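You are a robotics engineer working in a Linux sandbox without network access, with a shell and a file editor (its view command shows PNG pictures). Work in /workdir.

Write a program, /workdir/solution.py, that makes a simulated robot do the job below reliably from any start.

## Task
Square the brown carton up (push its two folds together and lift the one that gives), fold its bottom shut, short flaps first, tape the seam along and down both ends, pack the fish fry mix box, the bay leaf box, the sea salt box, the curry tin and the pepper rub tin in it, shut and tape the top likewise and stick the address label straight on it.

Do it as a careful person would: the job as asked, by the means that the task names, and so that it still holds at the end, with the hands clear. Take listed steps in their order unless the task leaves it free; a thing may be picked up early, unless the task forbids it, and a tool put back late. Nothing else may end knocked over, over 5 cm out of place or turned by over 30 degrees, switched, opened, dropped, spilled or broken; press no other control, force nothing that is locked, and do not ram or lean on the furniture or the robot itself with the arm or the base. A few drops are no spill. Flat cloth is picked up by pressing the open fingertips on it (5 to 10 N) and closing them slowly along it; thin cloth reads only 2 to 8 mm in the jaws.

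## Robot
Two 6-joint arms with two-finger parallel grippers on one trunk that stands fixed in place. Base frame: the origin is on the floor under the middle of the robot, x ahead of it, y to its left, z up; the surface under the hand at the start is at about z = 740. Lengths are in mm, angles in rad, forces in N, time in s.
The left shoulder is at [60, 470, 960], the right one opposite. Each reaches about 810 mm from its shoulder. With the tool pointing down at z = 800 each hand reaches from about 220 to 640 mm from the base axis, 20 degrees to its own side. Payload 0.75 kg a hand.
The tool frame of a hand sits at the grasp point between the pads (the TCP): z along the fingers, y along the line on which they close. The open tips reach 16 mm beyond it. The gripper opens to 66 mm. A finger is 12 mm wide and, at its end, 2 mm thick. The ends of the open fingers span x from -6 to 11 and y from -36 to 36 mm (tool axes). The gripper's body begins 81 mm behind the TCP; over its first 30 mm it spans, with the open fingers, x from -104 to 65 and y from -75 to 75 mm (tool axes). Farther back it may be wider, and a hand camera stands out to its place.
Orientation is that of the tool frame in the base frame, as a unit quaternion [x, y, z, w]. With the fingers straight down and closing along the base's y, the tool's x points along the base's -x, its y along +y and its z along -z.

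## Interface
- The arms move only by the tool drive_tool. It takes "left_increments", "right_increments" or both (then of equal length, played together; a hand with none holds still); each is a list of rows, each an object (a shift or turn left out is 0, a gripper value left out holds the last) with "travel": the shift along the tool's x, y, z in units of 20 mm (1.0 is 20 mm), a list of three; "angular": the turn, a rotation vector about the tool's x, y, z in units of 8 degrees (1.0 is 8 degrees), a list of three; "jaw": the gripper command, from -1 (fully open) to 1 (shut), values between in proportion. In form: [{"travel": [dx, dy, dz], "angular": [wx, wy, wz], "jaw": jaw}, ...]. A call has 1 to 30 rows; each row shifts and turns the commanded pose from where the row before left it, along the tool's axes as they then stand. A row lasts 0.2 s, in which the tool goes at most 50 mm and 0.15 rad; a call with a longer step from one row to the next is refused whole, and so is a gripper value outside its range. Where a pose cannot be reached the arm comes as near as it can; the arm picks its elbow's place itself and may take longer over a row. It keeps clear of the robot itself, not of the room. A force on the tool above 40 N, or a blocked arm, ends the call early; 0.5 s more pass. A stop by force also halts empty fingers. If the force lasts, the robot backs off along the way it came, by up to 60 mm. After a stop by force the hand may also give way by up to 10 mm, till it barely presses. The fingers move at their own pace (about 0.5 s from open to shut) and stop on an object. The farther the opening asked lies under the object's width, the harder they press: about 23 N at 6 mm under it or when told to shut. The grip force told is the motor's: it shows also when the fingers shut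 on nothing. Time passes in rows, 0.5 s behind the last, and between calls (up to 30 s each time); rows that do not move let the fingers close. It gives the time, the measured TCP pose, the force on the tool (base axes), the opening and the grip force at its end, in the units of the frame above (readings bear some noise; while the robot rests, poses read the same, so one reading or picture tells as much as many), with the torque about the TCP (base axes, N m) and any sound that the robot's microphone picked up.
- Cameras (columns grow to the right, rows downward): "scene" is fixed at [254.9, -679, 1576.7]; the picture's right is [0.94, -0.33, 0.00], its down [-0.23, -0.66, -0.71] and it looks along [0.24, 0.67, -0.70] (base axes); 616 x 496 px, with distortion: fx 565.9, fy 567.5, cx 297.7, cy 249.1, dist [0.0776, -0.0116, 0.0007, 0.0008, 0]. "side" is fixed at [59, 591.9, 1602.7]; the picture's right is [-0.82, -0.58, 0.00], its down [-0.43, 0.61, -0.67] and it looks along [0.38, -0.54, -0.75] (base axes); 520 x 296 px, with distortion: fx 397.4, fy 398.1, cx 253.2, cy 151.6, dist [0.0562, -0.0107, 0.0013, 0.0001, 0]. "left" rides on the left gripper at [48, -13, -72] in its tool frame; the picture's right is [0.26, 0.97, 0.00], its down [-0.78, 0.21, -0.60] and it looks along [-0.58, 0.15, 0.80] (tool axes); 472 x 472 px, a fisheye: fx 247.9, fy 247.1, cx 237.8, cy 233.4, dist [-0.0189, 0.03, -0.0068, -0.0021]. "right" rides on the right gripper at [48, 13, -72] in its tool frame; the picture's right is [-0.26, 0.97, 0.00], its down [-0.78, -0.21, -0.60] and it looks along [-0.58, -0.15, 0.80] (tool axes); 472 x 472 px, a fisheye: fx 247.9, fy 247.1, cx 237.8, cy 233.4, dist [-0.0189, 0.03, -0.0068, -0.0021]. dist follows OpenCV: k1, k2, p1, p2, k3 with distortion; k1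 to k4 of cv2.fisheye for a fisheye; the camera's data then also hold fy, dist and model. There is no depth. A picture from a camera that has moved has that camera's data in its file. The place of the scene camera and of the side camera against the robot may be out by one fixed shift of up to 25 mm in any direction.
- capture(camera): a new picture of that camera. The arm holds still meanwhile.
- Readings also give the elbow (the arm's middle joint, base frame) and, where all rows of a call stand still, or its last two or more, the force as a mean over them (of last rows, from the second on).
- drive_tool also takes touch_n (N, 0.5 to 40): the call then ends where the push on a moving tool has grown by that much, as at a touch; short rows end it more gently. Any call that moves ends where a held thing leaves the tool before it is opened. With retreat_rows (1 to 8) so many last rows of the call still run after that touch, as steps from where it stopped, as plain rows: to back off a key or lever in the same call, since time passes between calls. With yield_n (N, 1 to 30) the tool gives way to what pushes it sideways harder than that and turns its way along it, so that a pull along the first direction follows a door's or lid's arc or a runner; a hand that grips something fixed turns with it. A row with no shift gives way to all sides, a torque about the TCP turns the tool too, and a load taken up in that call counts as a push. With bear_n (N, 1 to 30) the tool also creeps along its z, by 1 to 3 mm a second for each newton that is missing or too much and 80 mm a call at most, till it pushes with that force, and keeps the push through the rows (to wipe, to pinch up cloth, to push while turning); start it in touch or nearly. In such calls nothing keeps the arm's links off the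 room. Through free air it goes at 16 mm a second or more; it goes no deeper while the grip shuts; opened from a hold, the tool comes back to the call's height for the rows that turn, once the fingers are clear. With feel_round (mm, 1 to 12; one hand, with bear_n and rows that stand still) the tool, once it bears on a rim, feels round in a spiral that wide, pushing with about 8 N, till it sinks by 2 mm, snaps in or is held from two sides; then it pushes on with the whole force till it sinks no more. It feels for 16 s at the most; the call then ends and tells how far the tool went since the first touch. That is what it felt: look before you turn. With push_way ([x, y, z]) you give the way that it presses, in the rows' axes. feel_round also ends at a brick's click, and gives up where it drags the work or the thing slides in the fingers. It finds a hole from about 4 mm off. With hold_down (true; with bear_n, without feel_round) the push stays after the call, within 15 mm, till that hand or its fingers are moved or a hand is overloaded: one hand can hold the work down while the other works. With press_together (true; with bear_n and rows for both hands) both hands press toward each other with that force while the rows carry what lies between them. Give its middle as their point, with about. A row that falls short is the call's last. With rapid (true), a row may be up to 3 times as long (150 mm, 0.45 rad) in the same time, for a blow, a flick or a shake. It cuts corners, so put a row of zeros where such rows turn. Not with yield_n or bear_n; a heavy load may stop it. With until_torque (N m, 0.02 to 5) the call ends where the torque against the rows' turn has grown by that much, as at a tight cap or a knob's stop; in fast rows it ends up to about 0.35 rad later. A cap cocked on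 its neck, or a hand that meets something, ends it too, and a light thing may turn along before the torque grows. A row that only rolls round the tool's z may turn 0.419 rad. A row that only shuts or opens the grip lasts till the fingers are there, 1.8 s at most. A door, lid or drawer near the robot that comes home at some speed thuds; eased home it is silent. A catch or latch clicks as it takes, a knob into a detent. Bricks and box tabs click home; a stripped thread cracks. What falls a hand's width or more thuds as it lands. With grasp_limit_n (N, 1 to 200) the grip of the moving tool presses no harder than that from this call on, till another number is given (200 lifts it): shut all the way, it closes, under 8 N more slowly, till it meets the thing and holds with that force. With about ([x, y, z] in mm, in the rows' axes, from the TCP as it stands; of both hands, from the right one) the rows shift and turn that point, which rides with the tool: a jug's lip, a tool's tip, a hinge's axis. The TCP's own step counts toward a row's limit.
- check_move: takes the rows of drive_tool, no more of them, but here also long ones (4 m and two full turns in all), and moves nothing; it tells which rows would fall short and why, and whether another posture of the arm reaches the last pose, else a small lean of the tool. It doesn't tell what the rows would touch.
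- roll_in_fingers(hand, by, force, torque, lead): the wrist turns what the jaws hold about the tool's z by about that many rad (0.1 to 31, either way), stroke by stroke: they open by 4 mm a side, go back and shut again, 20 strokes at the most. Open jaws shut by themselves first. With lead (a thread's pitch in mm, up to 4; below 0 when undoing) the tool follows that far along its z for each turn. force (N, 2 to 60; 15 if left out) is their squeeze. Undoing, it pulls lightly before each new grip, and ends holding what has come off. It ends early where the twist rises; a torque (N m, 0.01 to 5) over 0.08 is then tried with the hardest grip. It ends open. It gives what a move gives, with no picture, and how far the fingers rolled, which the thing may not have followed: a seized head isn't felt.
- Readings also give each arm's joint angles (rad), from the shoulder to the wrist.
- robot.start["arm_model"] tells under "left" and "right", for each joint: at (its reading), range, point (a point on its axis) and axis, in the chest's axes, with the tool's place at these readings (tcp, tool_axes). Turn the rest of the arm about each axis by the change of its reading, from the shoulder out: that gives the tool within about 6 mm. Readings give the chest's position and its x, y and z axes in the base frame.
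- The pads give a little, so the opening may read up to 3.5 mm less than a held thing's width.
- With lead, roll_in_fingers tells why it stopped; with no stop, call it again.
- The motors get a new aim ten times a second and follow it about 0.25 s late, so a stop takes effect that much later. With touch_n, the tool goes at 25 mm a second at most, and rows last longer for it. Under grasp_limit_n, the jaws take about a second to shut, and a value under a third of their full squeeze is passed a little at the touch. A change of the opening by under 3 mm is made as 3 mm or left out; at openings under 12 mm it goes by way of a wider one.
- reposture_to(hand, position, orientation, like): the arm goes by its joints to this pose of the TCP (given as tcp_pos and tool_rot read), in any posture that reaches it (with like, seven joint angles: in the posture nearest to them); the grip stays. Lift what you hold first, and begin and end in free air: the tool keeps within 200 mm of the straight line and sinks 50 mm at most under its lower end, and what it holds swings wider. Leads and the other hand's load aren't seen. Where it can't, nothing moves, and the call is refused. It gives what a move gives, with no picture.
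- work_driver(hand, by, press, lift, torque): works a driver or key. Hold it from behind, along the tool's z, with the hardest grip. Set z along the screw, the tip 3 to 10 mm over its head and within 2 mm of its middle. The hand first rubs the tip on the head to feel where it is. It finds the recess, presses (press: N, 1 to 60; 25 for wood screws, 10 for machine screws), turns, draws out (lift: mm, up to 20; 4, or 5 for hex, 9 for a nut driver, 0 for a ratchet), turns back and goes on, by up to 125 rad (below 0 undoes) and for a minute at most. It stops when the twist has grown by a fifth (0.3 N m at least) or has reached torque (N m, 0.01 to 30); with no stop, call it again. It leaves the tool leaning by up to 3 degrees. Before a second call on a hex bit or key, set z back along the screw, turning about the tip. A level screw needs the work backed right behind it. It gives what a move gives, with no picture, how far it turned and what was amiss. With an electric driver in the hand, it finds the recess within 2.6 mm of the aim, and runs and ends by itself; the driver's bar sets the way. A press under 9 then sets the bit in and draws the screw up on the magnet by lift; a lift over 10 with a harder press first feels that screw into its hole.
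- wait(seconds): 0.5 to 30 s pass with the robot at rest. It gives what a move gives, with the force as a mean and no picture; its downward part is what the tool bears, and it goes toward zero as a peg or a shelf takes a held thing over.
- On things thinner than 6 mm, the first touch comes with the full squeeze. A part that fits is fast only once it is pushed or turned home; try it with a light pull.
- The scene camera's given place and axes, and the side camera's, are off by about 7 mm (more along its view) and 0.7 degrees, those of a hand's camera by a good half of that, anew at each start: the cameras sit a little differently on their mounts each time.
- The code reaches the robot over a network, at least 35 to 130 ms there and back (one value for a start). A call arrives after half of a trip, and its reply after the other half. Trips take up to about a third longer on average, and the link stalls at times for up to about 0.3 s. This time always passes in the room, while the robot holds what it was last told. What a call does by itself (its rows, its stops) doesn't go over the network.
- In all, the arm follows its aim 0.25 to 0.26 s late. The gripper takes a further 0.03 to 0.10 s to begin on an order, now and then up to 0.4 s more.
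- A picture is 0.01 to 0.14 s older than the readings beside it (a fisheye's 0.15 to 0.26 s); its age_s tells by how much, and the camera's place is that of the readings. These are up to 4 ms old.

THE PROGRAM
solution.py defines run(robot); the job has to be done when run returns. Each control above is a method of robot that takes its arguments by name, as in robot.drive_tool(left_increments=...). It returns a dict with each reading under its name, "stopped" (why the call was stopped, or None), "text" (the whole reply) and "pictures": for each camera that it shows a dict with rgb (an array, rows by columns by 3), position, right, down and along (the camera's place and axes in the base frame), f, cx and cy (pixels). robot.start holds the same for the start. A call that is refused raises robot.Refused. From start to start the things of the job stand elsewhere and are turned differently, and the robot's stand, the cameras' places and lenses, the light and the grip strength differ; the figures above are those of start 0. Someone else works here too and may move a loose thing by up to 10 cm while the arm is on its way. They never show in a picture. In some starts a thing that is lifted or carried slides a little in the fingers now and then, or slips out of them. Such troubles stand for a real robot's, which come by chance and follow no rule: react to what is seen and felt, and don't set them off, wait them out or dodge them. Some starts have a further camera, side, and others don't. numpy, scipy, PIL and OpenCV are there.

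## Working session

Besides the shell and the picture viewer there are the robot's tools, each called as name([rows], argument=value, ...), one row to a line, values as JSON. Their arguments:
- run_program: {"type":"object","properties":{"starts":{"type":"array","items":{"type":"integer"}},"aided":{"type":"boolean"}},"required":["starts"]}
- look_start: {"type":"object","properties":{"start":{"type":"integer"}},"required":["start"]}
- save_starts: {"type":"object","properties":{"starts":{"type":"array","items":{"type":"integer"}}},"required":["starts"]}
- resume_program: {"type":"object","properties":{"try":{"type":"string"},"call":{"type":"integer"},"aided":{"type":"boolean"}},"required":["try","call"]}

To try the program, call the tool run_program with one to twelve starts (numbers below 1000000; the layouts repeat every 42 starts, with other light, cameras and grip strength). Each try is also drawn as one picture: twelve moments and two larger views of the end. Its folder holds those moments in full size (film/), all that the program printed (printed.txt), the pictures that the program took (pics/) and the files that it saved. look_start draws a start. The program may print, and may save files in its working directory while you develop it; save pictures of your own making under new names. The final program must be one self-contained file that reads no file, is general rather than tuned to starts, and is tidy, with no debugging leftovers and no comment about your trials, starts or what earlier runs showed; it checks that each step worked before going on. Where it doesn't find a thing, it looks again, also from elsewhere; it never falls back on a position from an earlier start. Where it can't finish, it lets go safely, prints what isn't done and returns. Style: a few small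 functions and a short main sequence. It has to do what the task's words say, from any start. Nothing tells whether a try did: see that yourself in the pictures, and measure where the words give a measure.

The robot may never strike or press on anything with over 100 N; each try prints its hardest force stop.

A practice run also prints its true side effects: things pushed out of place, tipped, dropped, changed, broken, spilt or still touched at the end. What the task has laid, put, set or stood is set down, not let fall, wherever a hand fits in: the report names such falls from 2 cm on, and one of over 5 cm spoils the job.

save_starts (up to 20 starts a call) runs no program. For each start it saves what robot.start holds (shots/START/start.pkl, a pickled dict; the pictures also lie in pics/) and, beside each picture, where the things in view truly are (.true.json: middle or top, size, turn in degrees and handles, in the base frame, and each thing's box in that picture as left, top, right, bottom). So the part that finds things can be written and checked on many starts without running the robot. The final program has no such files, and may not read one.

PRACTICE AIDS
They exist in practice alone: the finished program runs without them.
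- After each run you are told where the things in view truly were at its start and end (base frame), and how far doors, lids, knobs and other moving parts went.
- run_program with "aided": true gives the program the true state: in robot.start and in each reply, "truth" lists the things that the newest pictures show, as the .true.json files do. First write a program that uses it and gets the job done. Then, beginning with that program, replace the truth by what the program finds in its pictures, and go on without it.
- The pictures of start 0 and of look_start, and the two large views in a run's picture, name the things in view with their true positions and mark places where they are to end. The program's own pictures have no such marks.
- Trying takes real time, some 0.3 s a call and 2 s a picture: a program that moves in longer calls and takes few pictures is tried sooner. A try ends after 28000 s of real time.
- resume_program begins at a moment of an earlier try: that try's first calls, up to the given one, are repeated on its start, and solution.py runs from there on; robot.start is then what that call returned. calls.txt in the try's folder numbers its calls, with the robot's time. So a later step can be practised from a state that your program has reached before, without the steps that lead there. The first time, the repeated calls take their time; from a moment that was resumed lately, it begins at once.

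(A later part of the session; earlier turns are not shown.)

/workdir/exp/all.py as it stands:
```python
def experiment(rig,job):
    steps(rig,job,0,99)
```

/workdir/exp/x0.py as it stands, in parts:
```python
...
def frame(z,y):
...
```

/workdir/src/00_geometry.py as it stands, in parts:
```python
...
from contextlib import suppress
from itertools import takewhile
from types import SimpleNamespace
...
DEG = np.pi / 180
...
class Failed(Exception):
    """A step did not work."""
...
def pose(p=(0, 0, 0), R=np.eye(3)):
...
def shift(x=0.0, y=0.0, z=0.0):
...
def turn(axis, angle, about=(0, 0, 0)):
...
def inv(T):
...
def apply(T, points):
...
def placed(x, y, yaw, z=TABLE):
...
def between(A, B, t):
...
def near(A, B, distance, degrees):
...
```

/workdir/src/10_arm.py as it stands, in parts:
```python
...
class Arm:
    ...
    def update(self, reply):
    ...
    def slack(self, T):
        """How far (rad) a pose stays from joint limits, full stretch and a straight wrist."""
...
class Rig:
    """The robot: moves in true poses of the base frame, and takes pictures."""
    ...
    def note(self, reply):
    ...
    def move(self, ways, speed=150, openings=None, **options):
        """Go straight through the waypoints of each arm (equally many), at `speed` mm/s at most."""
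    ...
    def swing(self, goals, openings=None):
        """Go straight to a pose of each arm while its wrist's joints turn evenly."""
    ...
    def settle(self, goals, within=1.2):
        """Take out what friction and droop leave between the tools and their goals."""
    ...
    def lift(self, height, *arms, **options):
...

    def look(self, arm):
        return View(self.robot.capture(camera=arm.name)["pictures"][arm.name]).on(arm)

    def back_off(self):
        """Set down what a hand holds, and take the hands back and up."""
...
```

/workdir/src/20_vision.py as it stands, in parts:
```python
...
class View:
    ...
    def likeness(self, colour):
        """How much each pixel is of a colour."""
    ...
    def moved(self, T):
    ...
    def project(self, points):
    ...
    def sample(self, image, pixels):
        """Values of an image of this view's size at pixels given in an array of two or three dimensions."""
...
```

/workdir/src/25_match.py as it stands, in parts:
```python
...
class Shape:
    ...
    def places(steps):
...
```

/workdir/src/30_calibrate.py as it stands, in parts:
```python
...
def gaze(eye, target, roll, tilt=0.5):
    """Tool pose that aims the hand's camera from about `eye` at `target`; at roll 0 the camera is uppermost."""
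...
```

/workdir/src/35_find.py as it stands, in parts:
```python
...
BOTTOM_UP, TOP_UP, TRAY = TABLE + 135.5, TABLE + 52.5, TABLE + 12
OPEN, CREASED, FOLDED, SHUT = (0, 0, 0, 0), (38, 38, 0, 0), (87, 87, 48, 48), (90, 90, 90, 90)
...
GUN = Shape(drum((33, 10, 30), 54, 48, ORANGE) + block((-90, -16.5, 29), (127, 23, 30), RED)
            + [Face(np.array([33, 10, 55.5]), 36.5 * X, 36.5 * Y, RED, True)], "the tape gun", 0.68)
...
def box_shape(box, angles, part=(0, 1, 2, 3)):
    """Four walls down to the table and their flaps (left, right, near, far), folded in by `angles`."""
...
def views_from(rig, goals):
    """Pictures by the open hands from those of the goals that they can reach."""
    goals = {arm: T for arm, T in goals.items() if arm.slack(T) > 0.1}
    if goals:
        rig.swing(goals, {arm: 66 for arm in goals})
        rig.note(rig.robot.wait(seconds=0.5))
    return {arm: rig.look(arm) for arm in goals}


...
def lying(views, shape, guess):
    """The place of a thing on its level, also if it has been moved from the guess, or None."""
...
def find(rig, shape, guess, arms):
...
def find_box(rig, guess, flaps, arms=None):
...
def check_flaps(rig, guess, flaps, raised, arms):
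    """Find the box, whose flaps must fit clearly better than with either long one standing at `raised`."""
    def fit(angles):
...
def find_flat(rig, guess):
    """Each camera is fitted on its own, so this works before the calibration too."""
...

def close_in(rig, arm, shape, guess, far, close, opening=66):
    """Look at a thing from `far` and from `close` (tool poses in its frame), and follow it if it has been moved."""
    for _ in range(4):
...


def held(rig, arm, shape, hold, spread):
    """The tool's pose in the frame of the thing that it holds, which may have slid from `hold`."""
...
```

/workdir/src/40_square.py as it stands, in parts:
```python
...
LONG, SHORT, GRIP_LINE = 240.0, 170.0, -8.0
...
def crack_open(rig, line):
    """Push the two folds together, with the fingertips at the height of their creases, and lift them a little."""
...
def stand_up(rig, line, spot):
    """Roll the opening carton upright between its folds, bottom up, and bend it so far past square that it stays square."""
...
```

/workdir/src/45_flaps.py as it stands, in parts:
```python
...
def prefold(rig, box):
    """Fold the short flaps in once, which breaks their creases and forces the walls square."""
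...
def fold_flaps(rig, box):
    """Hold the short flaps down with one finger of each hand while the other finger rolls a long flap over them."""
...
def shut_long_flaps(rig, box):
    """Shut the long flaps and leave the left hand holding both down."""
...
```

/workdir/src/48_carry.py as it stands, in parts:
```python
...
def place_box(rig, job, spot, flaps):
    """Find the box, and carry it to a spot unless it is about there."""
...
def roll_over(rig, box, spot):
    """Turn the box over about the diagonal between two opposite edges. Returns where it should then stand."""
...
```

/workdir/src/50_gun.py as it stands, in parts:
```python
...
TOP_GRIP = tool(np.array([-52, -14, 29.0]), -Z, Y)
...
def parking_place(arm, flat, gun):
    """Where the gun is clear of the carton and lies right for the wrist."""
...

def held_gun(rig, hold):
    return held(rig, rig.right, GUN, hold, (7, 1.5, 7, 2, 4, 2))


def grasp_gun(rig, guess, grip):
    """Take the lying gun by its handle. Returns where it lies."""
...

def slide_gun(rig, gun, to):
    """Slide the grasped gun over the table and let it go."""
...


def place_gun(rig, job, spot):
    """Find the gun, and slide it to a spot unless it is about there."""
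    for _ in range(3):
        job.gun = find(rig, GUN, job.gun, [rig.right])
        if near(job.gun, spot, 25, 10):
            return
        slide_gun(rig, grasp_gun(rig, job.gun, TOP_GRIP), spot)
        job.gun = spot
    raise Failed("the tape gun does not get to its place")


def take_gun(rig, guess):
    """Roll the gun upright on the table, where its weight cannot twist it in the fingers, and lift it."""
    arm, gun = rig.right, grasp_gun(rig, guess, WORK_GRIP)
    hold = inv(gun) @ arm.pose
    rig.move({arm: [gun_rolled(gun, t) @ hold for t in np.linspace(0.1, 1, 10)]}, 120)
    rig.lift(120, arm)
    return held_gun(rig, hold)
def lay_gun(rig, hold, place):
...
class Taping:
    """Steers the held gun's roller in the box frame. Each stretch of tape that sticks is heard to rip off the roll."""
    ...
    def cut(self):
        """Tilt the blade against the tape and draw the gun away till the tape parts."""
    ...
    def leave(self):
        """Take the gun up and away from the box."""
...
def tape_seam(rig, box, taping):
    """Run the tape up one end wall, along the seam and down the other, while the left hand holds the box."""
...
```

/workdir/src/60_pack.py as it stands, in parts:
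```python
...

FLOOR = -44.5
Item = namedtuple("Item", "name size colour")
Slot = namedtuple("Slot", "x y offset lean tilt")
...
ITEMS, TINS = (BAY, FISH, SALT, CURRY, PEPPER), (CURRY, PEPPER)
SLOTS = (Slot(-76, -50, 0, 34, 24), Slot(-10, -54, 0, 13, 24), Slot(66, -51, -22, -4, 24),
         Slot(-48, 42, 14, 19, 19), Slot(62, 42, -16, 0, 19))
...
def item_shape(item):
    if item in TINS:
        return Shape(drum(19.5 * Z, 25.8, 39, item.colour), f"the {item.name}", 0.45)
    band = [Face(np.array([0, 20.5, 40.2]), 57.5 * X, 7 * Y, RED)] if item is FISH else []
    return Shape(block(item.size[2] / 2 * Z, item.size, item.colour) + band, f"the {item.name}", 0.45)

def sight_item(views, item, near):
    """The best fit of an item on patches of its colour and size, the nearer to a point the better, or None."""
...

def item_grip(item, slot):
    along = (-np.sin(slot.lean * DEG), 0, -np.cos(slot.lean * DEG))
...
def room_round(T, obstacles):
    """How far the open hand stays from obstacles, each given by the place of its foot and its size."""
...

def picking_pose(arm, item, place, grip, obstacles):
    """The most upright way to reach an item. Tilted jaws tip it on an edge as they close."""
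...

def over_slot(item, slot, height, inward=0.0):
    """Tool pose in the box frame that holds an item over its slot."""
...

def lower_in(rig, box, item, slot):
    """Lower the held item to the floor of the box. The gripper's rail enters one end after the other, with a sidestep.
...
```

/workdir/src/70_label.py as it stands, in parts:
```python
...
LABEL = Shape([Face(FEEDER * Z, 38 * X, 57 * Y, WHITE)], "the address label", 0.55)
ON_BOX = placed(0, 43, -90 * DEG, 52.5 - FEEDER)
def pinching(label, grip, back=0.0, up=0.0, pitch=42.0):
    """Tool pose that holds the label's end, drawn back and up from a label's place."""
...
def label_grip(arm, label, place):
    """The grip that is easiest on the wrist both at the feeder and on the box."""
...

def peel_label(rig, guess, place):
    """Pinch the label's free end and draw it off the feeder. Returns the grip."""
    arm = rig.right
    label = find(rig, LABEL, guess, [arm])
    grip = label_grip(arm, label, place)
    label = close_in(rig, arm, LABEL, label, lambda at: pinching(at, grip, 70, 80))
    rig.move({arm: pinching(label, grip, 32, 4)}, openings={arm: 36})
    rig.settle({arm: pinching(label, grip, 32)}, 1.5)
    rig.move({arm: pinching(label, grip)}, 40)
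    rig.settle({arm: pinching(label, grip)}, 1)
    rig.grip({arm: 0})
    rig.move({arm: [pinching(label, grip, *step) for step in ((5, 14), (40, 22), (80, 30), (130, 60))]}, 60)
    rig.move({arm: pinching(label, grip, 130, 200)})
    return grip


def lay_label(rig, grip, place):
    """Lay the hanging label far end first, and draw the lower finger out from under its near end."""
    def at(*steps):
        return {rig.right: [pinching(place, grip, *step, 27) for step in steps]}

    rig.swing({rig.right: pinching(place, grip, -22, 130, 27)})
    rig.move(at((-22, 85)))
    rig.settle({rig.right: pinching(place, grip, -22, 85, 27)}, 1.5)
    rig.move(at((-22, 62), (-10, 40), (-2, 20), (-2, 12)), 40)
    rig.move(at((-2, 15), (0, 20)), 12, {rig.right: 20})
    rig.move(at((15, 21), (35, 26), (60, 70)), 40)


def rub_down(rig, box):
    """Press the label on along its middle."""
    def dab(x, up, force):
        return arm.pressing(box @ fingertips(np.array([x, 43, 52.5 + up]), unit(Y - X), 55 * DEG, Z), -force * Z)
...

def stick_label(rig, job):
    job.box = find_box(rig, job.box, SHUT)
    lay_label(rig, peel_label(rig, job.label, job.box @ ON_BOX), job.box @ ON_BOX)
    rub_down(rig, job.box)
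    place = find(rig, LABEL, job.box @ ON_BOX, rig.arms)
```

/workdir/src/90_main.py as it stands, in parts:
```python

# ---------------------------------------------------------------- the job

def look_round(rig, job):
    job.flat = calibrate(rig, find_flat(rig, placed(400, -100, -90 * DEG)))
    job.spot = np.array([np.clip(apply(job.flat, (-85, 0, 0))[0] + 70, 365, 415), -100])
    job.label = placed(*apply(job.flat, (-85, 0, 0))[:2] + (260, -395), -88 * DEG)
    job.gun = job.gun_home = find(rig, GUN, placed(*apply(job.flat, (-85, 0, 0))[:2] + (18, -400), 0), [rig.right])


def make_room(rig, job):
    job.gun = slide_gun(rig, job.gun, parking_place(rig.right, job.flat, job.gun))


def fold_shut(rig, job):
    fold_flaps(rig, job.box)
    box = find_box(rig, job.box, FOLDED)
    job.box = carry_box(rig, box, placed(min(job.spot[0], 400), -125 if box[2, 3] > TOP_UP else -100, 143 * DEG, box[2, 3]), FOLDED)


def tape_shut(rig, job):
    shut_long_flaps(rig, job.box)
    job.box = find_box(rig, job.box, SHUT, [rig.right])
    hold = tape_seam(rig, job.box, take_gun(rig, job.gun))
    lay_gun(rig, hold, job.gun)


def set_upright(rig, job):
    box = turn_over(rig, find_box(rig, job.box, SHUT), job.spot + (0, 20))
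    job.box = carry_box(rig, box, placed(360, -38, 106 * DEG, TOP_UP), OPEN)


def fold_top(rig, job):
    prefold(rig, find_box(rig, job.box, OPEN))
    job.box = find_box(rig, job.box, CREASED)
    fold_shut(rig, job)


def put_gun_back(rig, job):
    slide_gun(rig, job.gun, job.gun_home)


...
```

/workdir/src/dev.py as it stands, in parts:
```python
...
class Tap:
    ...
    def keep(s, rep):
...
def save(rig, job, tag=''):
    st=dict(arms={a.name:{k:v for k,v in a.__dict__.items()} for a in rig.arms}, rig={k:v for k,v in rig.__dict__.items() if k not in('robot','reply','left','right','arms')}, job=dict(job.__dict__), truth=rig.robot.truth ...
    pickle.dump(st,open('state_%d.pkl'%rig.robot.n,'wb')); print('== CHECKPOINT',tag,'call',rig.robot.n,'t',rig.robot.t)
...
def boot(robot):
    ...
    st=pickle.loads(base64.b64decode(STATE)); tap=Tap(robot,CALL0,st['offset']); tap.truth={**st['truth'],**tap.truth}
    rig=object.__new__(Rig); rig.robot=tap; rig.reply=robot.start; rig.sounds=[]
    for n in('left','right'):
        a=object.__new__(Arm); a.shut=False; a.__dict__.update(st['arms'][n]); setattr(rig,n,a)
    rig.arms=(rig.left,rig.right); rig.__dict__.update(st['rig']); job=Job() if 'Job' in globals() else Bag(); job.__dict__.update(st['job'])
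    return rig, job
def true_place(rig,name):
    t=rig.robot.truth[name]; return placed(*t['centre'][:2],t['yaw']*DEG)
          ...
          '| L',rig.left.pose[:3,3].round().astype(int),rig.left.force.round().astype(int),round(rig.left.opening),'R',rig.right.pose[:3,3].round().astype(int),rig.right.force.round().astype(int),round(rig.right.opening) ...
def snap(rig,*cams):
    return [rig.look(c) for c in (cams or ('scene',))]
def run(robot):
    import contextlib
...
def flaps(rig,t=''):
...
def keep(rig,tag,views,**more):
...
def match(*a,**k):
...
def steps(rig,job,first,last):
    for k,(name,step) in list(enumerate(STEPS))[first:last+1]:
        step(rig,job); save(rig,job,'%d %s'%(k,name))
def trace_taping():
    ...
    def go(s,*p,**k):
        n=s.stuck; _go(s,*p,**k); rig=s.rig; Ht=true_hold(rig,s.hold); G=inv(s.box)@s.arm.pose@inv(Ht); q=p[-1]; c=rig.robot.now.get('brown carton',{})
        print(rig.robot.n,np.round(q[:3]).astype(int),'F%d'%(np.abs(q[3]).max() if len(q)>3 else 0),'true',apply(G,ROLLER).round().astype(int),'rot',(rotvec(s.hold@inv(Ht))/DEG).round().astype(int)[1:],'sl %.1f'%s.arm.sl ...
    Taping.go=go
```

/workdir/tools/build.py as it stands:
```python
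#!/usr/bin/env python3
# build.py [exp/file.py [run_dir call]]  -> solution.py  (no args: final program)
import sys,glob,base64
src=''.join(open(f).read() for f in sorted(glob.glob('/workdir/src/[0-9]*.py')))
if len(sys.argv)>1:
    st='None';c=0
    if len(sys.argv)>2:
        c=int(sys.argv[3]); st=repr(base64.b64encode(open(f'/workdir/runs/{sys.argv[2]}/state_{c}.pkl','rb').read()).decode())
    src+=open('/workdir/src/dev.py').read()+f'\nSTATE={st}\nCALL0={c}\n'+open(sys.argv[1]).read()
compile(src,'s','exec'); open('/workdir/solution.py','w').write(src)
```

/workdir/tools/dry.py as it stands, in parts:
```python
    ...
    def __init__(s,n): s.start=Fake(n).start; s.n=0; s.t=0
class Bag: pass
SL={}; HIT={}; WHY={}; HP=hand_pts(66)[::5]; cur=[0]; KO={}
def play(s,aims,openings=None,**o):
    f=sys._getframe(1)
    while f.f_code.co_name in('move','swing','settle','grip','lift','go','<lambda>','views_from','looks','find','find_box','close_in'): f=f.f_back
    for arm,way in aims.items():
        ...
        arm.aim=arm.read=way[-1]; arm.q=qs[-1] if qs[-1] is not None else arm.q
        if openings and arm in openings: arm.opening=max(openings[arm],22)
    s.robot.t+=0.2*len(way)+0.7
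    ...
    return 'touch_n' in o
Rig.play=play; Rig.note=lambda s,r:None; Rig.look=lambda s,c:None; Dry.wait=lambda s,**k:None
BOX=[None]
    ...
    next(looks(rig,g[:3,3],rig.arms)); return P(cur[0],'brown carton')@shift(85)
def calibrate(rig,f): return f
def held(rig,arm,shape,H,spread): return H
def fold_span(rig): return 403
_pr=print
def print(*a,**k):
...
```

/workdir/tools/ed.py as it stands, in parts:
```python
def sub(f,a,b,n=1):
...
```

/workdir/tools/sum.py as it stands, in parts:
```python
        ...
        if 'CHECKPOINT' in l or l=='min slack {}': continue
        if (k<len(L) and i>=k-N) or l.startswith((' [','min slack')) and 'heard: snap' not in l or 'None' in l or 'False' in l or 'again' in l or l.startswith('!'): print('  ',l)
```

```bash
cd /workdir && cat runs/095_start119/out.txt | cut -c1-210 | head -150
```

```text
offset [-4.5 -6.8  0. ] yaw -0.7 first guess off [-9.8 29.3]
46 tape gun (475 -498 0)->(502 -474 6) q[0.8, 0.87, 0.81] err [-3 -2 -1]
== CHECKPOINT 0 looking round call 46 t 68.4
49 tape gun (502 -474 6)->(503 -474 6) q[1.01, 1.09, 1.07] err [-2 -2 -1]
== CHECKPOINT 1 making room call 59 t 91.3
   table [np.float64(-1.8), np.float64(1.1)]
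90 box (415 -100 95)->(415 -100 93) q[0.69, 0.69, 0.68] err [ 2 -1 -1] C [326.5, -107.8, 876.0] -86.0 90 BBF=-2 LBF=5 LW=92 RTF=-1
97 box (415 -100 93)->(417 -90 92) q[0.6, 0.61, 0.66] err [ 3  6 -1] C [327.5, -100.8, 876.0] -87.0 90 BBF=-1 LBF=36 LW=90 RBF=40
== CHECKPOINT 2 squaring the carton up call 97 t 168.4
111 box (417 -90 92)->(420 -97 96) q[0.69, 0.67, 0.67] err [ 0  0 -1] C [333.5, -106.8, 876.0] -83.0 90 BBF=46 FBF=50 LBF=87 LW=90 RBF=87
120 box (400 -125 143)->(407 -118 138) q[0.72, 0.7, 0.68] err [ 3  3 -3] C [348.5, -187.8, 876.0] -40.0 90 BBF=46 FBF=49 LBF=87 LW=90 RBF=87
== CHECKPOINT 3 folding the bottom shut call 120 t 228.9
127 box (407 -118 138)->(412 -110 139) q[0.74, 0.73, 0.74] err [ 3  5 -2] C [353.5, -181.8, 876.0] -39.0 90 BBF=90 FBF=90 FTF=-3 LBF=90 LW=90 RBF=90
130 tape gun (470 -534 -47)->(476 -521 -46) q[1.15, 1.18, 1.17]
140 held tape gun moved [1 6 7] [ 0 -5  2] [0.68]
179 held tape gun moved [-2 -6 -9] [ 1  4 -2] [0.65]
  [185] heard: snap
== CHECKPOINT 4 taping the bottom call 193 t 361.2
197 box (412 -110 139)->(413 -101 137) q[0.69, 0.72, 0.74] err [ 3  3 -2] C [353.5, -170.8, 876.0] -40.0 90 BBF=90 FBF=90 LBF=90 LW=90 RBF=90
207 box (415 -80 72)->(418 -80 66) q[0.63, 0.6, 0.61] err [ 2 -1  0] C [495.5, -113.8, 792.0] -114.0 90 LW=90 RBF=90 RTF=-1
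216 box (360 -38 106)->(367 -35 103) q[0.57, 0.55, 0.54] err [ 2  4 -1] C [448.5, -17.8, 792.0] -76.0 90 LBF=90 LW=90 RTF=-1
   packed []
== CHECKPOINT 5 turning the carton over call 216 t 414.2
225 pepper rub tin (625 180 0)->(625 177 -5) q[1.03, 1.02, 1.02] err [ 5 -4  0]
235 box (367 -35 103)->(367 -33 104) q[0.71, 0.66, 0.71] err [ 2  6 -1] C [448.5, -17.8, 792.0] -76.0 90 LW=90 RTF=-1
   packed []
237 held pepper rub tin moved [-2 -2  5] [1 3 0] [0.86]
   low 136 [-2.  1.  0.]
   low 101 [-1. -1.  6.]
   low 74 [5. 2. 7.]
   low 49 [5. 1. 4.]
   low 26 [-0. -2.  7.]
   set [ 2.   4.1 -1. ] [ 2.2 -5.1 -3.9]
252 box (367 -35 103)->(362 -38 104) q[0.56, 0.58, 0.55] err [-2  1 -1] C [448.5, -17.8, 792.0] -76.0 90 LW=90 RBF=90 RTF=-1
   packed [('pepp', [-70, -43, -25], 80, 0)]
255 curry tin (559 307 0)->(560 305 -2) q[0.73, 0.78, 0.72] err [ 7 -2  0]
268 box (362 -38 104)->(367 -33 103) q[0.71, 0.73, 0.72] err [ 2  6 -1] C [448.5, -17.8, 792.0] -76.0 90 LW=90 RTF=-1
   packed [('pepp', [-73, -38, -25], 81, 0)]
270 held curry tin moved [ 0  0 -2] [ 0  0 -1] [0.75]
   low 111 [ 0.  0. 12.]
   low 76 [ 0. -1. 16.]
   low 49 [ 6.  1. 15.]
   low 24 [ 6. -1. 15.]
   low 15 [ 1. -2. 14.]
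   set [-4.1 -2.1 -5.7] [-3.1  4.   4.8]
285 box (362 -38 104)->(367 -34 103) q[0.58, 0.57, 0.57] err [ 2  5 -1] C [448.5, -17.8, 792.0] -76.0 90 LW=90 RBF=90 RTF=-1
   packed [('curr', [-12, -45, -29], -79, 0), ('pepp', [-72, -38, -25], 81, 0)]
288 bay leaf box (534 206 -101)->(533 205 -101) q[1.38, 1.34, 1.29] err [5 0 0]
301 box (367 -34 103)->(368 -33 103) q[0.69, 0.73, 0.73] err [ 3  6 -1] C [448.5, -17.8, 792.0] -76.0 90 LW=90 RTF=-1
   packed [('curr', [-13, -44, -29], -79, 0), ('pepp', [-73, -37, -25], 81, 0)]
303 held bay leaf box moved [-1  0 -3] [2 4 1] [1.15]
   low 112 [-1.  0. 12.]
   low 77 [ 1. -4. 14.]
   low 50 [ 6. -1. 16.]
   low 25 [ 6. -1. 16.]
   low 15 [ 2. -3. 14.]
   set [-2.2  0.7 -4. ] [ 1.5 -4.4 -2.8]
317 box (367 -34 103)->(367 -34 103) q[0.58, 0.59, 0.61] err [ 3  6 -2] C [448.5, -17.8, 792.0] -76.0 90 LBF=90 LW=90 RTF=-1
   packed [('bay ', [67, -45, -30], 1, 0), ('curr', [-12, -45, -29], -79, 0), ('pepp', [-72, -38, -25], 81, 0)]
320 fish fry mix box (450 279 78)->(448 278 79) q[0.81, 0.82, 0.78] err [ 5 -1  0]
331 box (367 -34 103)->(368 -33 103) q[0.74, 0.75, 0.74] err [ 3  6 -1] C [448.5, -17.8, 792.0] -76.0 90 LW=90 RTF=-1
   packed [('bay ', [66, -45, -30], 1, 0), ('curr', [-13, -44, -29], -79, 0), ('pepp', [-73, -37, -25], 81, 0)]
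333 held fish fry mix box moved [-3  0 -2] [0 0 0] [0.99]
   low 119 [4. 4. 5.]
   low 84 [ 6.  2. 11.]
   low 57 [ 0. -1.  9.]
   low 32 [ 0. -2. 10.]
   low 15 [5. 0. 9.]
   set [-1.7 -7.1 -3.3] [-4.   5.7  0.6]
350 box (367 -34 103)->(367 -34 103) q[0.58, 0.58, 0.59] err [ 3  5 -2] C [448.5, -17.8, 792.0] -76.0 90 LBF=90 LW=90 RTF=-1
   packed [('bay ', [67, -45, -30], 1, 0), ('fish', [-48, 33, -26], 0, 0), ('curr', [-12, -45, -30], -79, 0), ('pepp', [-72, -38, -26], 81, 0)]
353 sea salt box (649 281 -100)->(652 281 -102) q[0.63, 0.68, 0.71] err [ 7 -2 -1]
the sea salt box is not in the hand; looking for the sea salt box again
370 sea salt box (651 280 77)->(654 280 77) q[0.74, 0.78, 0.74] err [ 6 -2 -1]
the sea salt box is not in the hand; looking for the sea salt box again
389 sea salt box (543 267 -46)->(543 266 -47) q[0.91, 0.82, 0.9] err [ 6 -2 -1]
402 box (367 -34 103)->(368 -33 103) q[0.76, 0.75, 0.75] err [ 3  6 -1] C [448.5, -17.8, 792.0] -76.0 90 LW=90 RTF=-1
   packed [('bay ', [66, -45, -30], 1, 0), ('fish', [-48, 34, -26], 0, 0), ('curr', [-13, -45, -30], -79, 0), ('pepp', [-73, -37, -26], 81, 0)]
404 held sea salt box moved [ 0  0 -2] [0 1 0] [1.2]
   low 115 [2. 2. 7.]
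   low 80 [2. 2. 4.]
   low 53 [-1. -2.  7.]
   low 28 [ 0. -3.  7.]
   low 15 [4. 0. 7.]
   set [-1.8 -5.6 -4.3] [-2.8  3.5  1. ]
418 box (367 -34 103)->(367 -34 103) q[0.59, 0.59, 0.57] err [ 3  6 -2] C [448.5, -17.8, 792.0] -76.0 90 LBF=90 LW=90 RTF=-1
   packed [('bay ', [67, -45, -30], 1, 0), ('fish', [-48, 33, -26], 0, 0), ('sea ', [59, 35, -28], 3, 0), ('curr', [-13, -46, -30], -79, 0), ('pepp', [-72, -38, -26], 81, 0)]
== CHECKPOINT 6 packing call 418 t 712.1
422 box (367 -34 103)->(367 -34 103) q[0.59, 0.59, 0.57] err [ 3  6 -2] C [448.5, -17.8, 792.0] -76.0 90 LBF=90 LW=90 RTF=-1
   packed [('bay ', [67, -45, -30], 1, 0), ('fish', [-48, 33, -26], 0, 0), ('sea ', [59, 36, -28], 3, 0), ('curr', [-12, -45, -30], -79, 0), ('pepp', [-72, -38, -26], 81, 0)]
429 box (367 -34 103)->(370 -32 103) q[0.53, 0.57, 0.53] err [ 3  5 -1] C [451.5, -15.8, 792.0] -76.0 90 LBF=90 LTF=36 LW=90 RTF=38
   packed [('bay ', [66, -45, -30], 1, 0), ('fish', [-47, 33, -26], 0, 0), ('sea ', [60, 35, -28], 3, 0), ('curr', [-12, -46, -30], -79, 0), ('pepp', [-72, -37, -26], 82, 0)]
442 box (370 -32 103)->(370 -34 103) q[0.63, 0.61, 0.64] err [ 2  3 -1] C [452.5, -15.8, 792.0] -76.0 90 BTF=50 FTF=46 LBF=90 LTF=87 LW=90 RTF=87
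   packed [('bay ', [67, -47, -30], 1, 0), ('fish', [-47, 32, -26], 0, 0), ('sea ', [61, 34, -28], 3, 0), ('curr', [-12, -46, -30], -79, 0), ('pepp', [-72, -38, -26], 82, 0)]
451 box (400 -100 143)->(405 -93 139) q[0.69, 0.67, 0.69] err [ 3  2 -2] C [455.5, -26.8, 792.0] -39.0 90 BTF=49 FTF=46 LBF=90 LTF=87 LW=90 RTF=87
== CHECKPOINT 7 folding the top shut call 451 t 793.5
458 box (405 -93 139)->(407 -89 140) q[0.89, 0.84, 0.91] err [ 4  3 -1] C [457.5, -24.8, 792.0] -39.0 90 BBF=90 BTF=90 FBF=90 FTF=90 LBF=90 LTF=90 LW=90
461 tape gun (470 -534 -47)->(471 -535 -45) q[1.15, 1.14, 1.17]
471 held tape gun moved [-2 -2 25] [  0 -10  -1] [0.58]
  [513] heard: snap
== CHECKPOINT 8 taping the top call 521 t 919.3
525 box (407 -89 140)->(406 -84 138) q[0.72, 0.74, 0.74] err [ 3  2 -2] C [458.5, -19.8, 792.0] -40.0 90 BTF=90 FTF=90 LBF=90 LTF=90 LW=90 RTF=90
528 address label (717 -493 -88)->(777 -474 -93) q[0.66, 0.62, 0.69] err [ 26 -26  -1]
531 address label (777 -474 -93)->(749 -453 -93) q[0.8, 0.74, 0.79] err [-3 -5 -1]
534 address label (749 -453 -93)->(748 -452 -93) q[0.77, 0.77, 0.7] err [-4 -4 -1]
561 address label (377 -116 48)->(373 -111 49) q[1.36, 1.36, 1.33] err [ 0  0 -1]
== CHECKPOINT 9 sticking the label on call 561 t 993.9
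564 tape gun (470 -534 -47)->(468 -532 -47) q[1.11, 1.16, 1.13] err [-5 -5 -1]
== CHECKPOINT 10 putting the tape gun back call 574 t 1019.4
== CHECKPOINT end call 574 t 1019.4
min slack {'feel_tableL': (0.11, 69), 'fold_flapsR': (0.08, 101), 'tape_seamR': (0.13, 500), 'pressR': (-0.02, 494), 'along_roofR': (0.06, 488), 'lay_gunR': (0.07, 518)}
```

```bash
cd /workdir && cat > /tmp/e.py <<'EOF'
exec(open('/workdir/tools/ed.py').read())
sub('00_geometry.py','from itertools import takewhile','from itertools import product, takewhile')
cut('35_find.py','def close_in','def held','''def close_in(rig, arm, shape, guess, far, close, opening=66, within=25):
    """Look at a thing from `far` and again from `close` (tool poses in its frame), as it may have been moved."""
    def seen_near(guess, distance, degrees):
        place = lying([rig.look(arm)], shape, guess)
        if place is None or not near(place, guess, distance, degrees):
            raise Failed(f"{shape.name} is not where it was seen")
        return place

    rig.swing({arm: guess @ far}, {arm: 66})
    rig.rest()
    place = seen_near(guess, within, 25)
    rig.move({arm: place @ close}, openings={arm: opening})
    rig.settle({arm: place @ close}, 2)
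    return seen_near(place, 14, 9)


''')
sub('35_find.py','rig.note(rig.robot.wait(seconds=0.5))','rig.rest()')
sub('10_arm.py','    def look(self, arm):','''    def rest(self):
        self.note(self.robot.wait(seconds=0.5))

    def look(self, arm):''')
cut('50_gun.py','def slide_gun','def take_gun','''def place_gun(rig, job, spot):
    """Find the gun, and slide it over the table to a spot unless it is about there."""
    arm = rig.right
    for _ in range(3):
        job.gun = find(rig, GUN, job.gun, [arm])
        if near(job.gun, spot, 25, 10):
            return
        gun = grasp_gun(rig, job.gun, TOP_GRIP)
        job.gun_places.append(gun)
        rig.move({arm: [shift(z=3) @ between(gun, spot, t) @ TOP_GRIP for t in np.linspace(0.2, 1, 5)]}, 80)
        job.gun = spot
        rig.grip({arm: 56})
        rig.lift(200, arm)
    raise Failed("the tape gun does not get to its place")


''')
sub('60_pack.py','''f"the {item.name}", 0.45)
    band''','''f"the {item.name}", 0.45, turned=False)
    band''')
sub('60_pack.py','FLOOR = -44.5\n','FLOOR, PACKING_SPOT = -44.5, placed(360, -38, 106 * DEG, TOP_UP)\n')
cut('60_pack.py','def sight_item','def item_grip','''def sight_item(views, item, around):
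    """The best fit of an item on patches of its colour and size, the nearer to a point the better, or None."""
    grid = np.stack(np.meshgrid(np.arange(200, 820, 4.0), np.arange(60, 640, 4.0), TRAY + item.size[2] - 8), -1)[:, :, 0]
    seen = sum(view.sample(view.likeness(item.colour) * view.tones[..., 3], view.project(grid)) for view in views)
    radius, shape = np.sqrt(item.size[0] * item.size[1]) / 8, item_shape(item)
    response = cv2.GaussianBlur(seen, (0, 0), 0.5 * radius) - 1.3 * cv2.GaussianBlur(seen, (0, 0), 1.5 * radius)
    response *= np.exp(-(np.linalg.norm(grid[..., :2] - around, axis=-1) / 270) ** 4)
    peaks = (response == cv2.dilate(response, np.ones((15, 15)))) & (response >= 0.4 * response.max())
    fits = [match(views, shape, placed(x, y, yaw * DEG, TRAY), (10, 10, 0, 0, 0, 25 * shape.turned))
            for x, y, _ in grid[peaks][np.argsort(-response[peaks])[:3]] for yaw in range(0, 360, 90 if shape.turned else 360)]
    place, quality = max(fits, key=lambda fit: fit[1], default=(None, 0))
    return place if quality > shape.least else None


def find_items(rig, items, places):
    """Add the places of those items that are not among `places` yet."""
    views = []
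    for x, y in (340, 330), (450, 300), (400, 200), (420, 450):
        if all(item in places for item in items):
            return
        views += views_from(rig, {rig.left: gaze(np.array([x, y, 1130.0]), (1.7 * x - 150, y, TRAY), np.pi, 0.2)}).values()
        for item in [item for item in items if item not in places and len(views) > 1]:
            place = sight_item(views, item, np.mean([T[:2, 3] for T in places.values()] + [(510, 330)], axis=0))
            if place is not None:
                places[item] = place
    missing = [item.name for item in items if item not in places]
    if missing:
        raise Failed("not found: " + ", ".join(missing))


''')
cut('60_pack.py','def picking_pose','def over_slot','''def picking_grip(arm, item, place, slot, obstacles):
    """The grip nearest to the slot's that is within reach, and the turn about the item at which it is taken."""
    def grip(yaw, lean, tilt):
        hold = item_grip(item, slot._replace(lean=slot.lean + lean))
        return turn(Z, yaw * DEG), shift(z=-0.3 * abs(tilt)) @ turn(X, tilt * DEG, (item.size[2] - 14) * Z) @ hold

    def merit(option):
        poses = [place @ np.matmul(*grip(*option)) @ shift(z=z) for z in (0, -45, -90)]
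        ease = min(min(arm.slack(T), 0.1 + 0.02 * room_round(T, obstacles)) for T in poses)
        return min(ease, 0.2) + 0.01 * ease - 0.002 * abs(option[1]) - 0.004 * abs(option[2])

    return grip(*max(product(range(0, 360, 15 if item in TINS else 180), (0, -12, 12), (0, -8, 8, -15, 15, -22, 22)), key=merit))


def pick(rig, item, guess, slot, obstacles):
    """Take an item and lift it. Returns the tool's pose in the item's frame."""
    arm = rig.left
    yaw, hold = picking_grip(arm, item, guess, slot, obstacles)
    goal = close_in(rig, arm, item_shape(item), guess, yaw @ hold @ shift(z=-90), yaw @ hold @ shift(z=-35)) @ yaw @ hold
    rig.move({arm: goal}, 60)
    rig.settle({arm: goal}, 2)
    rig.grip({arm: 0})
    if not -7 < arm.opening - item.size[1] < 9:
        raise Failed(f"the {item.name} is not in the hand")
    rig.move({arm: [shift(z=50) @ goal, shift(z=70) @ goal @ shift(z=-50)]}, 100)
    return hold


''')
cut('60_pack.py','def lower_in',None,'''def lower_in(rig, box, item, slot, hold):
    """Lower the held item to the floor of the box. The gripper's rail enters one end after the other, with a sidestep."""
    def down(height, inward=0.0):
        return {arm: box @ shift(-slid[0], 0, -slid[2]) @ over_slot(item, slot, height, inward)}

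    arm, middle = rig.left, item.size[2] / 2 * Z
    hold = held(rig, arm, item_shape(item), hold, (4, 2, 4, 5, 6, 2))
    slid = apply(item_grip(item, slot) @ inv(hold), middle) - middle
    mouth = 143 + slid[2] - apply(over_slot(item, slot, 0), (25, -75 * np.sign(slot.y), -77))[2]
    rig.move(down(150, 8))
    rig.settle(down(150, 8), 2.5)
    check_still(rig, box_shape(box, OPEN), box, [rig.right])
    for height, inward in (mouth + 65, 2), (mouth + 30, 0), (mouth + 3, 10), (mouth - 22, 10), (max(mouth - 45, 15), 5):
        rig.move(down(height, inward), 80)
        print("   low", round(height), (arm.pose - down(height, inward)[arm])[:3, 3].round())
        if (arm.pose - down(height, inward)[arm])[2, 3] > 28:
            raise Failed(f"the {item.name} does not go into the box")
    for force in 7, 10:
        rig.move(down(-22), 25, touch_n=force)
        print("   set", apply(inv(box), arm.pose[:3, 3]) - apply(inv(box), down(0)[arm][:3, 3]), arm.force)
        if (arm.pose - down(0)[arm])[2, 3] < 8:
            return


def set_in(rig, box, item, slot, hold):
    """Set the held item down in its slot. Where that fails, take it back to where it was lifted."""
    arm, lifted = rig.left, rig.left.goal
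    beside = pose((380, 240, 1020), (box @ over_slot(item, slot, 230))[:3, :3])
    rig.swing({arm: beside})
    rig.swing({arm: box @ over_slot(item, slot, 230)})
    try:
        if not arm.holding:
            raise Failed(f"the {item.name} has left the hand")
        lower_in(rig, box, item, slot, hold)
        rig.grip({arm: min(arm.opening + 14, 66)})
    finally:
        way = [box @ over_slot(item, slot, height) for height in (100, 150, 230)]
        rig.move({arm: [T for T in way[:2] if T[2, 3] > arm.pose[2, 3]] + way[2:]}, 100)
        if arm.holding:
            rig.swing({arm: beside})
            rig.swing({arm: lifted})


def pack_next(rig, job):
    """Pack one more item. The farther tin goes first, as its slot's grip leans most."""
    box, slot = place_box(rig, job, PACKING_SPOT, OPEN), SLOTS[len(ITEMS) - len(job.unpacked)]
    find_items(rig, job.unpacked, job.places)
    tins = sorted(set(TINS) & set(job.unpacked), key=lambda tin: -np.linalg.norm(job.places[tin][:3, 3] - rig.left.shoulder))
    item = (tins or job.unpacked)[0]
    guess = job.places.pop(item)
    obstacles = [(T, other.size) for other, T in job.places.items()] + [(box, (256, 186, 140))]
    set_in(rig, box, item, slot, pick(rig, item, guess, slot, obstacles))
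    job.unpacked.remove(item)
''')
cut('70_label.py','def peel_label','def rub_down','''def peel_label(rig, guess, place):
    """Pinch the label's free end and draw it off the feeder. Returns the grip."""
    arm = rig.right
    label = find(rig, LABEL, guess, [arm])
    grip = label_grip(arm, label, place)
    label = close_in(rig, arm, LABEL, label, pinching(np.eye(4), grip, 70, 80), pinching(np.eye(4), grip, 32, 2), 36, 60)
    rig.move({arm: pinching(label, grip)}, 40)
    rig.settle({arm: pinching(label, grip)}, 1)
    rig.grip({arm: 0})
    rig.move({arm: [pinching(label, grip, *step) for step in ((5, 14), (40, 22), (80, 30), (130, 60))]}, 60)
    rig.move({arm: pinching(label, grip, 130, 200)})
    return grip


def lay_label(rig, job, grip):
    """Lay the hanging label far end first, and draw the lower finger out from under its near end."""
    def at(back, up):
        return pinching(job.box @ ON_BOX, grip, back, up, 27)

    arm = rig.right
    rig.swing({arm: at(-22, 130)})
    seen = lying([rig.look(rig.left)], box_shape(job.box, SHUT), job.box)
    if seen is not None and not near(seen, job.box, 15, 6):
        job.box = seen
    rig.move({arm: [at(-22, 130), at(-22, 85)]})
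    rig.settle({arm: at(-22, 85)}, 1.5)
    rig.move({arm: [at(-22, 62), at(-10, 40), at(-2, 20), at(-2, 12)]}, 40)
    rig.move({arm: [at(-2, 15), at(0, 20)]}, 12, {arm: 20})
    rig.move({arm: [at(15, 21), at(35, 26), at(60, 70)]}, 40)


''')
cut('70_label.py','def stick_label',None,'''def stick_label(rig, job):
    box = place_box(rig, job, taping_spot(job), SHUT)
    lay_label(rig, job, peel_label(rig, job.label, box @ ON_BOX))
    rub_down(rig, job.box)
    job.label = find(rig, LABEL, job.box @ ON_BOX, rig.arms)


def check_label(rig, job):
    if not near(find(rig, LABEL, job.label, rig.arms), find_box(rig, job.box, SHUT) @ ON_BOX, 20, 7):
        raise Failed("the label is not straight on the box")
''')
open('/workdir/src/90_main.py','w').write('''

# ---------------------------------------------------------------- the job
# Each step begins by looking, so that it can be begun again after a trouble.

def look_round(rig, job):
    job.flat = calibrate(rig, find_flat(rig, placed(400, -100, -90 * DEG)))
    front = apply(job.flat, (-85, 0, 0))[:2]
    job.spot = np.array([np.clip(front[0] + 70, 365, 415), -100])
    job.label = placed(*front + (260, -395), -88 * DEG)
    job.gun = find(rig, GUN, placed(*front + (18, -400), 0), [rig.right])
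    job.parking = parking_place(rig.right, job.flat, job.gun)


def taping_spot(job):
    return placed(min(job.spot[0], 400), -125 if job.box[2, 3] > TOP_UP else -100, 143 * DEG, job.box[2, 3])


def square_up(rig, job):
    job.flat = find_flat(rig, job.flat)
    place_gun(rig, job, parking_place(rig.right, job.flat, job.gun))
    line = find_flat(rig, job.flat) @ shift(y=GRIP_LINE)
    crack_open(rig, line)
    stand_up(rig, line, placed(*job.spot, -90 * DEG))
    job.folding_spot = placed(*job.spot, 95 * DEG, BOTTOM_UP)
    job.box = find_box(rig, job.folding_spot, OPEN)


def crease(rig, job):
    prefold(rig, place_box(rig, job, job.folding_spot, OPEN))


def fold(rig, job):
    fold_flaps(rig, place_box(rig, job, job.folding_spot, CREASED))
    job.box = check_flaps(rig, job.box, FOLDED, 15, rig.arms)


def tape(rig, job):
    place_gun(rig, job, job.parking)
    shut_long_flaps(rig, place_box(rig, job, taping_spot(job), FOLDED))
    job.box = check_flaps(rig, job.box, SHUT, 48, [rig.right])
    taping = Taping(rig, job.box, take_gun(rig, job.gun))
    try:
        tape_seam(rig, job.box, taping)
    finally:
        taping.leave()
        rig.lift(120, rig.left)
        lay_gun(rig, taping.hold, job.parking)
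    job.box = check_flaps(rig, job.box, SHUT, 48, rig.arms)


def turn_over(rig, job):
    job.box = roll_over(rig, place_box(rig, job, taping_spot(job), SHUT), job.spot + (0, 20))
    job.folding_spot = PACKING_SPOT


def put_gun_back(rig, job):
    for home in job.gun_places[:1]:
        place_gun(rig, job, home)


STEPS = (("looking round", look_round),
         ("squaring the carton up", square_up),
         ("folding the short bottom flaps", crease),
         ("folding the long bottom flaps", fold),
         ("taping the bottom", tape),
         ("turning the carton over", turn_over),
         *((f"packing item {k + 1}", pack_next) for k in range(len(ITEMS))),
         ("folding the short top flaps", crease),
         ("folding the long top flaps", fold),
         ("taping the top", tape),
         ("sticking the label on", stick_label),
         ("putting the tape gun back", put_gun_back),
         ("checking the label", check_label))


def attempt(rig, job, name, step):
    for _ in range(5):
        try:
            step(rig, job)
            return True
        except Failed as trouble:
            print(f"Trouble in {name}: {trouble}")
            rig.back_off()
    return False


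def run(robot):
    rig, job = Rig(robot), SimpleNamespace(gun_places=[], unpacked=list(ITEMS), places={})
    for k, (name, step) in enumerate(STEPS):
        if not attempt(rig, job, name, step):
            print("Not done:", ", ".join(name for name, _ in STEPS[k:]))
            return
    print("The carton is packed, taped and labelled.")
''')
# dev harness
sub('dev.py',"class Bag: pass\n","def Bag(): return SimpleNamespace(gun_places=[], unpacked=list(ITEMS), places={})\n")
sub('dev.py',"job=dict(job.__dict__),","job={k:([tuple(i) for i in v] if k=='unpacked' else {tuple(i):T for i,T in v.items()} if k=='places' else v) for k,v in job.__dict__.items()},")
sub('dev.py',"job.__dict__.update(st['job'])\n","job.__dict__.update(st['job'])\n    job.unpacked=[Item(*i) for i in job.unpacked]; job.places={Item(*i):T for i,T in job.places.items()}\n")
cut('dev.py','def snap','def run','''def snap(rig,*cams):
    return [rig.robot.capture(camera=c) for c in (cams or ('scene',))]
''')
sub('dev.py',"        step(rig,job); save(rig,job,'%d %s'%(k,name))","""        if not attempt(rig,job,name,step): raise Failed(name)
        save(rig,job,'%d %s'%(k,name))
_back=Rig.back_off
def _b(s):
    import sys
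    tb=traceback.extract_tb(sys.exc_info()[2]); flaps(s,'! in '+'>'.join(f.name for f in tb[1:] if f.name not in('_p','play','move'))); snap(s); _back(s)
Rig.back_off=_b
_still=check_still
def check_still(rig,shape,place,arms):
    _look=Rig.look; got=[]
    def look(s,c): got.append(_look(s,c)); return got[-1]
    Rig.look=look
    try: _still(rig,shape,place,arms)
    finally: Rig.look=_look; keep(rig,'still '+shape.name[4:],got,guess=place)""")
sub('dev.py',"n=s.stuck; _go","n=s.rig.sounds.count('rip'); _go")
sub('dev.py',"'RIP %d'%s.stuck if s.stuck>n else ''","'RIP' if s.rig.sounds.count('rip')>n else ''")
sub('dev.py',"rig.sounds=[]\n","rig.sounds=[]\n")
# dry
f='/workdir/tools/dry.py'
sub(f,"class Bag: pass","def Bag(): return SimpleNamespace(gun_places=[], unpacked=list(ITEMS), places={})")
sub(f,"'close_in'): f=","'close_in','reach_box'): f=")
sub(f,"Rig.note=lambda s,r:None;","Rig.note=lambda s,r:None; Rig.rest=lambda s:None;")
sub(f,"def calibrate(rig,f): return f","def calibrate(rig,f): return f\ndef check_still(*a): pass\ndef check_flaps(rig,g,fl,r,arms): return find_box(rig,g,fl,arms)")
sub(f,"if openings and arm in openings: arm.opening=max(openings[arm],22)","if openings and arm in openings: arm.opening=max(openings[arm],22); arm.shut=openings[arm]==0")
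sub('/workdir/tools/sum.py',"or l.startswith('!')","or l.startswith(('!','Trouble')) or '! in' in l[:12]")
EOF
python3 /tmp/e.py && python3 tools/build.py && cat tools/tilts.py && cat tools/lib.py | head -30 && time python3 tools/dry.py 2>&1 | tail -50
```

```text
exec(open('/workdir/tools/lay.py').read().split("if __name__")[0])
rig=Rig(Fake(0)); arm=rig.left; box=placed(360,-38,106*DEG,TOP_UP); C={}
def why(T):
    q=arm.solve(T)
    return 'far' if q is None else ['-1','-2','-3','-4','-5','-6','+1','+2','+3','+4','+5','+6','elb','wr'][np.argmin(np.r_[q-LOW,HIGH-q,q[2]-.4,q[4]-.2])]
for n in range(42):
    if n==18: continue
    places={i:placed(*LAY[n][i.name]['centre'][:2],LAY[n][i.name]['yaw']*DEG,TRAY) for i in ITEMS}
    tins=sorted(TINS,key=lambda t:-np.linalg.norm(places[t][:3,3]-arm.shoulder))
    for item,slot in zip((*tins,BAY,FISH,SALT),SLOTS):
        p=places.pop(item); obs=[(T,o.size) for o,T in places.items()]+[(box,(256,186,140))]; g=item_grip(item,slot)
        T=picking_pose(arm,item,p,g,obs); tilt=np.arcsin(T[2,1])/DEG
        if abs(tilt)>1:
            U=[p@turn(Z,a*DEG)@g for a in (0,180)]
            print(n,item.name[:4],'tilt %d'%round(tilt),'r %d'%np.linalg.norm((p[:3,3]-arm.shoulder)[:2]),'rel yaw %d'%(wrap(yaw_of(p)-np.arctan2(p[1,3]-470,p[0,3]-60),np.pi)/DEG),'best %.2f'%min(arm.slack(T@shift(z=z)) for z in(0,-90)),[('%.2f'%min(arm.slack(u@shift(z=z)) for z in(0,-90)),why(u),round(room_round(u,obs))) for u in U])
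import glob,json,pickle,sys
from PIL import Image
sys.path.insert(0,'/workdir/tools')
from mont import mont
for _f in sorted(glob.glob('/workdir/src/[0-9]*.py')): exec(compile(open(_f).read(),_f,'exec'))
np.set_printoptions(precision=2,suppress=True,linewidth=200)
class Fake:
    def __init__(s,n=0): s.start=pickle.load(open(f'/workdir/shots/{n}/start.pkl','rb'))
def loadpic(path):
    d=json.load(open(path.replace('.png','.json'))); d['rgb']=np.array(Image.open(path).convert('RGB')); return d
def asview(d):
    T=d.get('given',d['T']); v=View(dict(rgb=d['rgb'],position=T[:3,3],right=T[:3,0],down=T[:3,1],along=T[:3,2],f=d['focal'][0],fy=d['focal'][1],cx=d['centre'][0],cy=d['centre'][1],dist=d['dist'],model='fisheye' if d['fisheye'] else None))
    if 'given' in d:
        class A: read=d['read']; q=d['q']; opening=d['opening']; terms=np.zeros(6); corrected=staticmethod(lambda r,q:r)
        v=v.on(A); v.tool=d['tool']
    v.T=d['T']; return v
def shots(pat,tag):
    for d in sorted(glob.glob('/workdir/runs/'+pat)):
        try: S=pickle.load(open(d+'/shots.pkl','rb'))
        except FileNotFoundError: continue
        for s in S:
            if s['tag']==tag: s['run']=d.split('/')[-1].replace('_start','/')+':%d'%s['n']; s['views']=[asview(v) for v in s['views']]; yield s
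def overlay(v,shape,place,zoom=2,crop=True,mask=True,col=(0,255,255)):
    im=v.rgb.copy()
    if mask: im[v.tones[...,3]<.5]=(im[v.tones[...,3]<.5]*0.6+(60,0,60)).astype(np.uint8)
    im=cv2.resize(im,None,fx=zoom,fy=zoom,interpolation=cv2.INTER_CUBIC); P=np.vstack([shape.probes(v,place,0)[0].mean(0) for _ in range(2)]); px=(v.project(apply(place,P))+.5)*zoom-.5
    for p in px: cv2.circle(im,(int(round(p[0])),int(round(p[1]))),1,col,-1)
    if crop and len(px):
        c=(px.min(0)+px.max(0))/2; h=int(max(np.ptp(px,axis=0).max()/2*1.15,30)); im=cv2.resize(cv2.getRectSubPix(im,(2*h,2*h),tuple(map(float,c))),(360,360),interpolation=cv2.INTER_AREA if h>180 else cv2.INTER_NEAREST)
    return im
time 712
find_flat:52R 1 {4: '0.12 elb'} keep-out 0 {}
grasp_gun:39R 0 {} keep-out 1 {12: -4}
_g:4R 0 {} keep-out 1 {12: -4}
place_gun:56R 0 {} keep-out 1 {12: -2}
feel_table:54L 1 {35: '0.14 +2'} keep-out 0 {}
stand_up:97L 41 {12: '-0.00 wr', 3: '0.01 wr', 15: '0.12 wr', 19: '0.13 wr'} keep-out 0 {}
square_up:26L 2 {12: '0.04 wr', 3: '0.05 wr'} keep-out 0 {}
prefold:51L 41 {0: '0.14 wr', 1: '0.14 wr', 2: '0.14 wr', 3: '0.14 wr'} keep-out 0 {}
fold_flaps:68R 41 {12: '0.13 +6', 3: '0.13 +6', 15: '0.14 +6', 19: '0.14 +6'} keep-out 0 {}
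fold_flaps:68L 41 {0: '0.14 wr', 1: '0.14 wr', 2: '0.14 wr', 3: '0.14 wr'} keep-out 0 {}
pick:88L 1 {28: '0.06 +2'} keep-out 0 {}
_g:4L 1 {28: '0.06 +2'} keep-out 0 {}
pick:93L 1 {28: '0.09 +2'} keep-out 0 {}
peel_label:30R 1 {21: '0.14 elb'} keep-out 0 {}
near _g:4R {(1, 'addres'): 7, (2, 'addres'): 7, (3, 'addres'): 7}
near feel_table:54L {(3, 'pepper'): -8, (29, 'fish f'): -5, (29, 'season'): -5}
near crack_open:66L {(29, 'season'): 4, (3, 'pepper'): 6, (40, 'season'): 7}
near carry_box:27R {(38, 'addres'): 8}
real	2m20.392s
user	4m33.027s
sys	0m0.688s
```

```bash
cd /workdir && python3 tools/build.py exp/all.py
```

```text
(no output)
```

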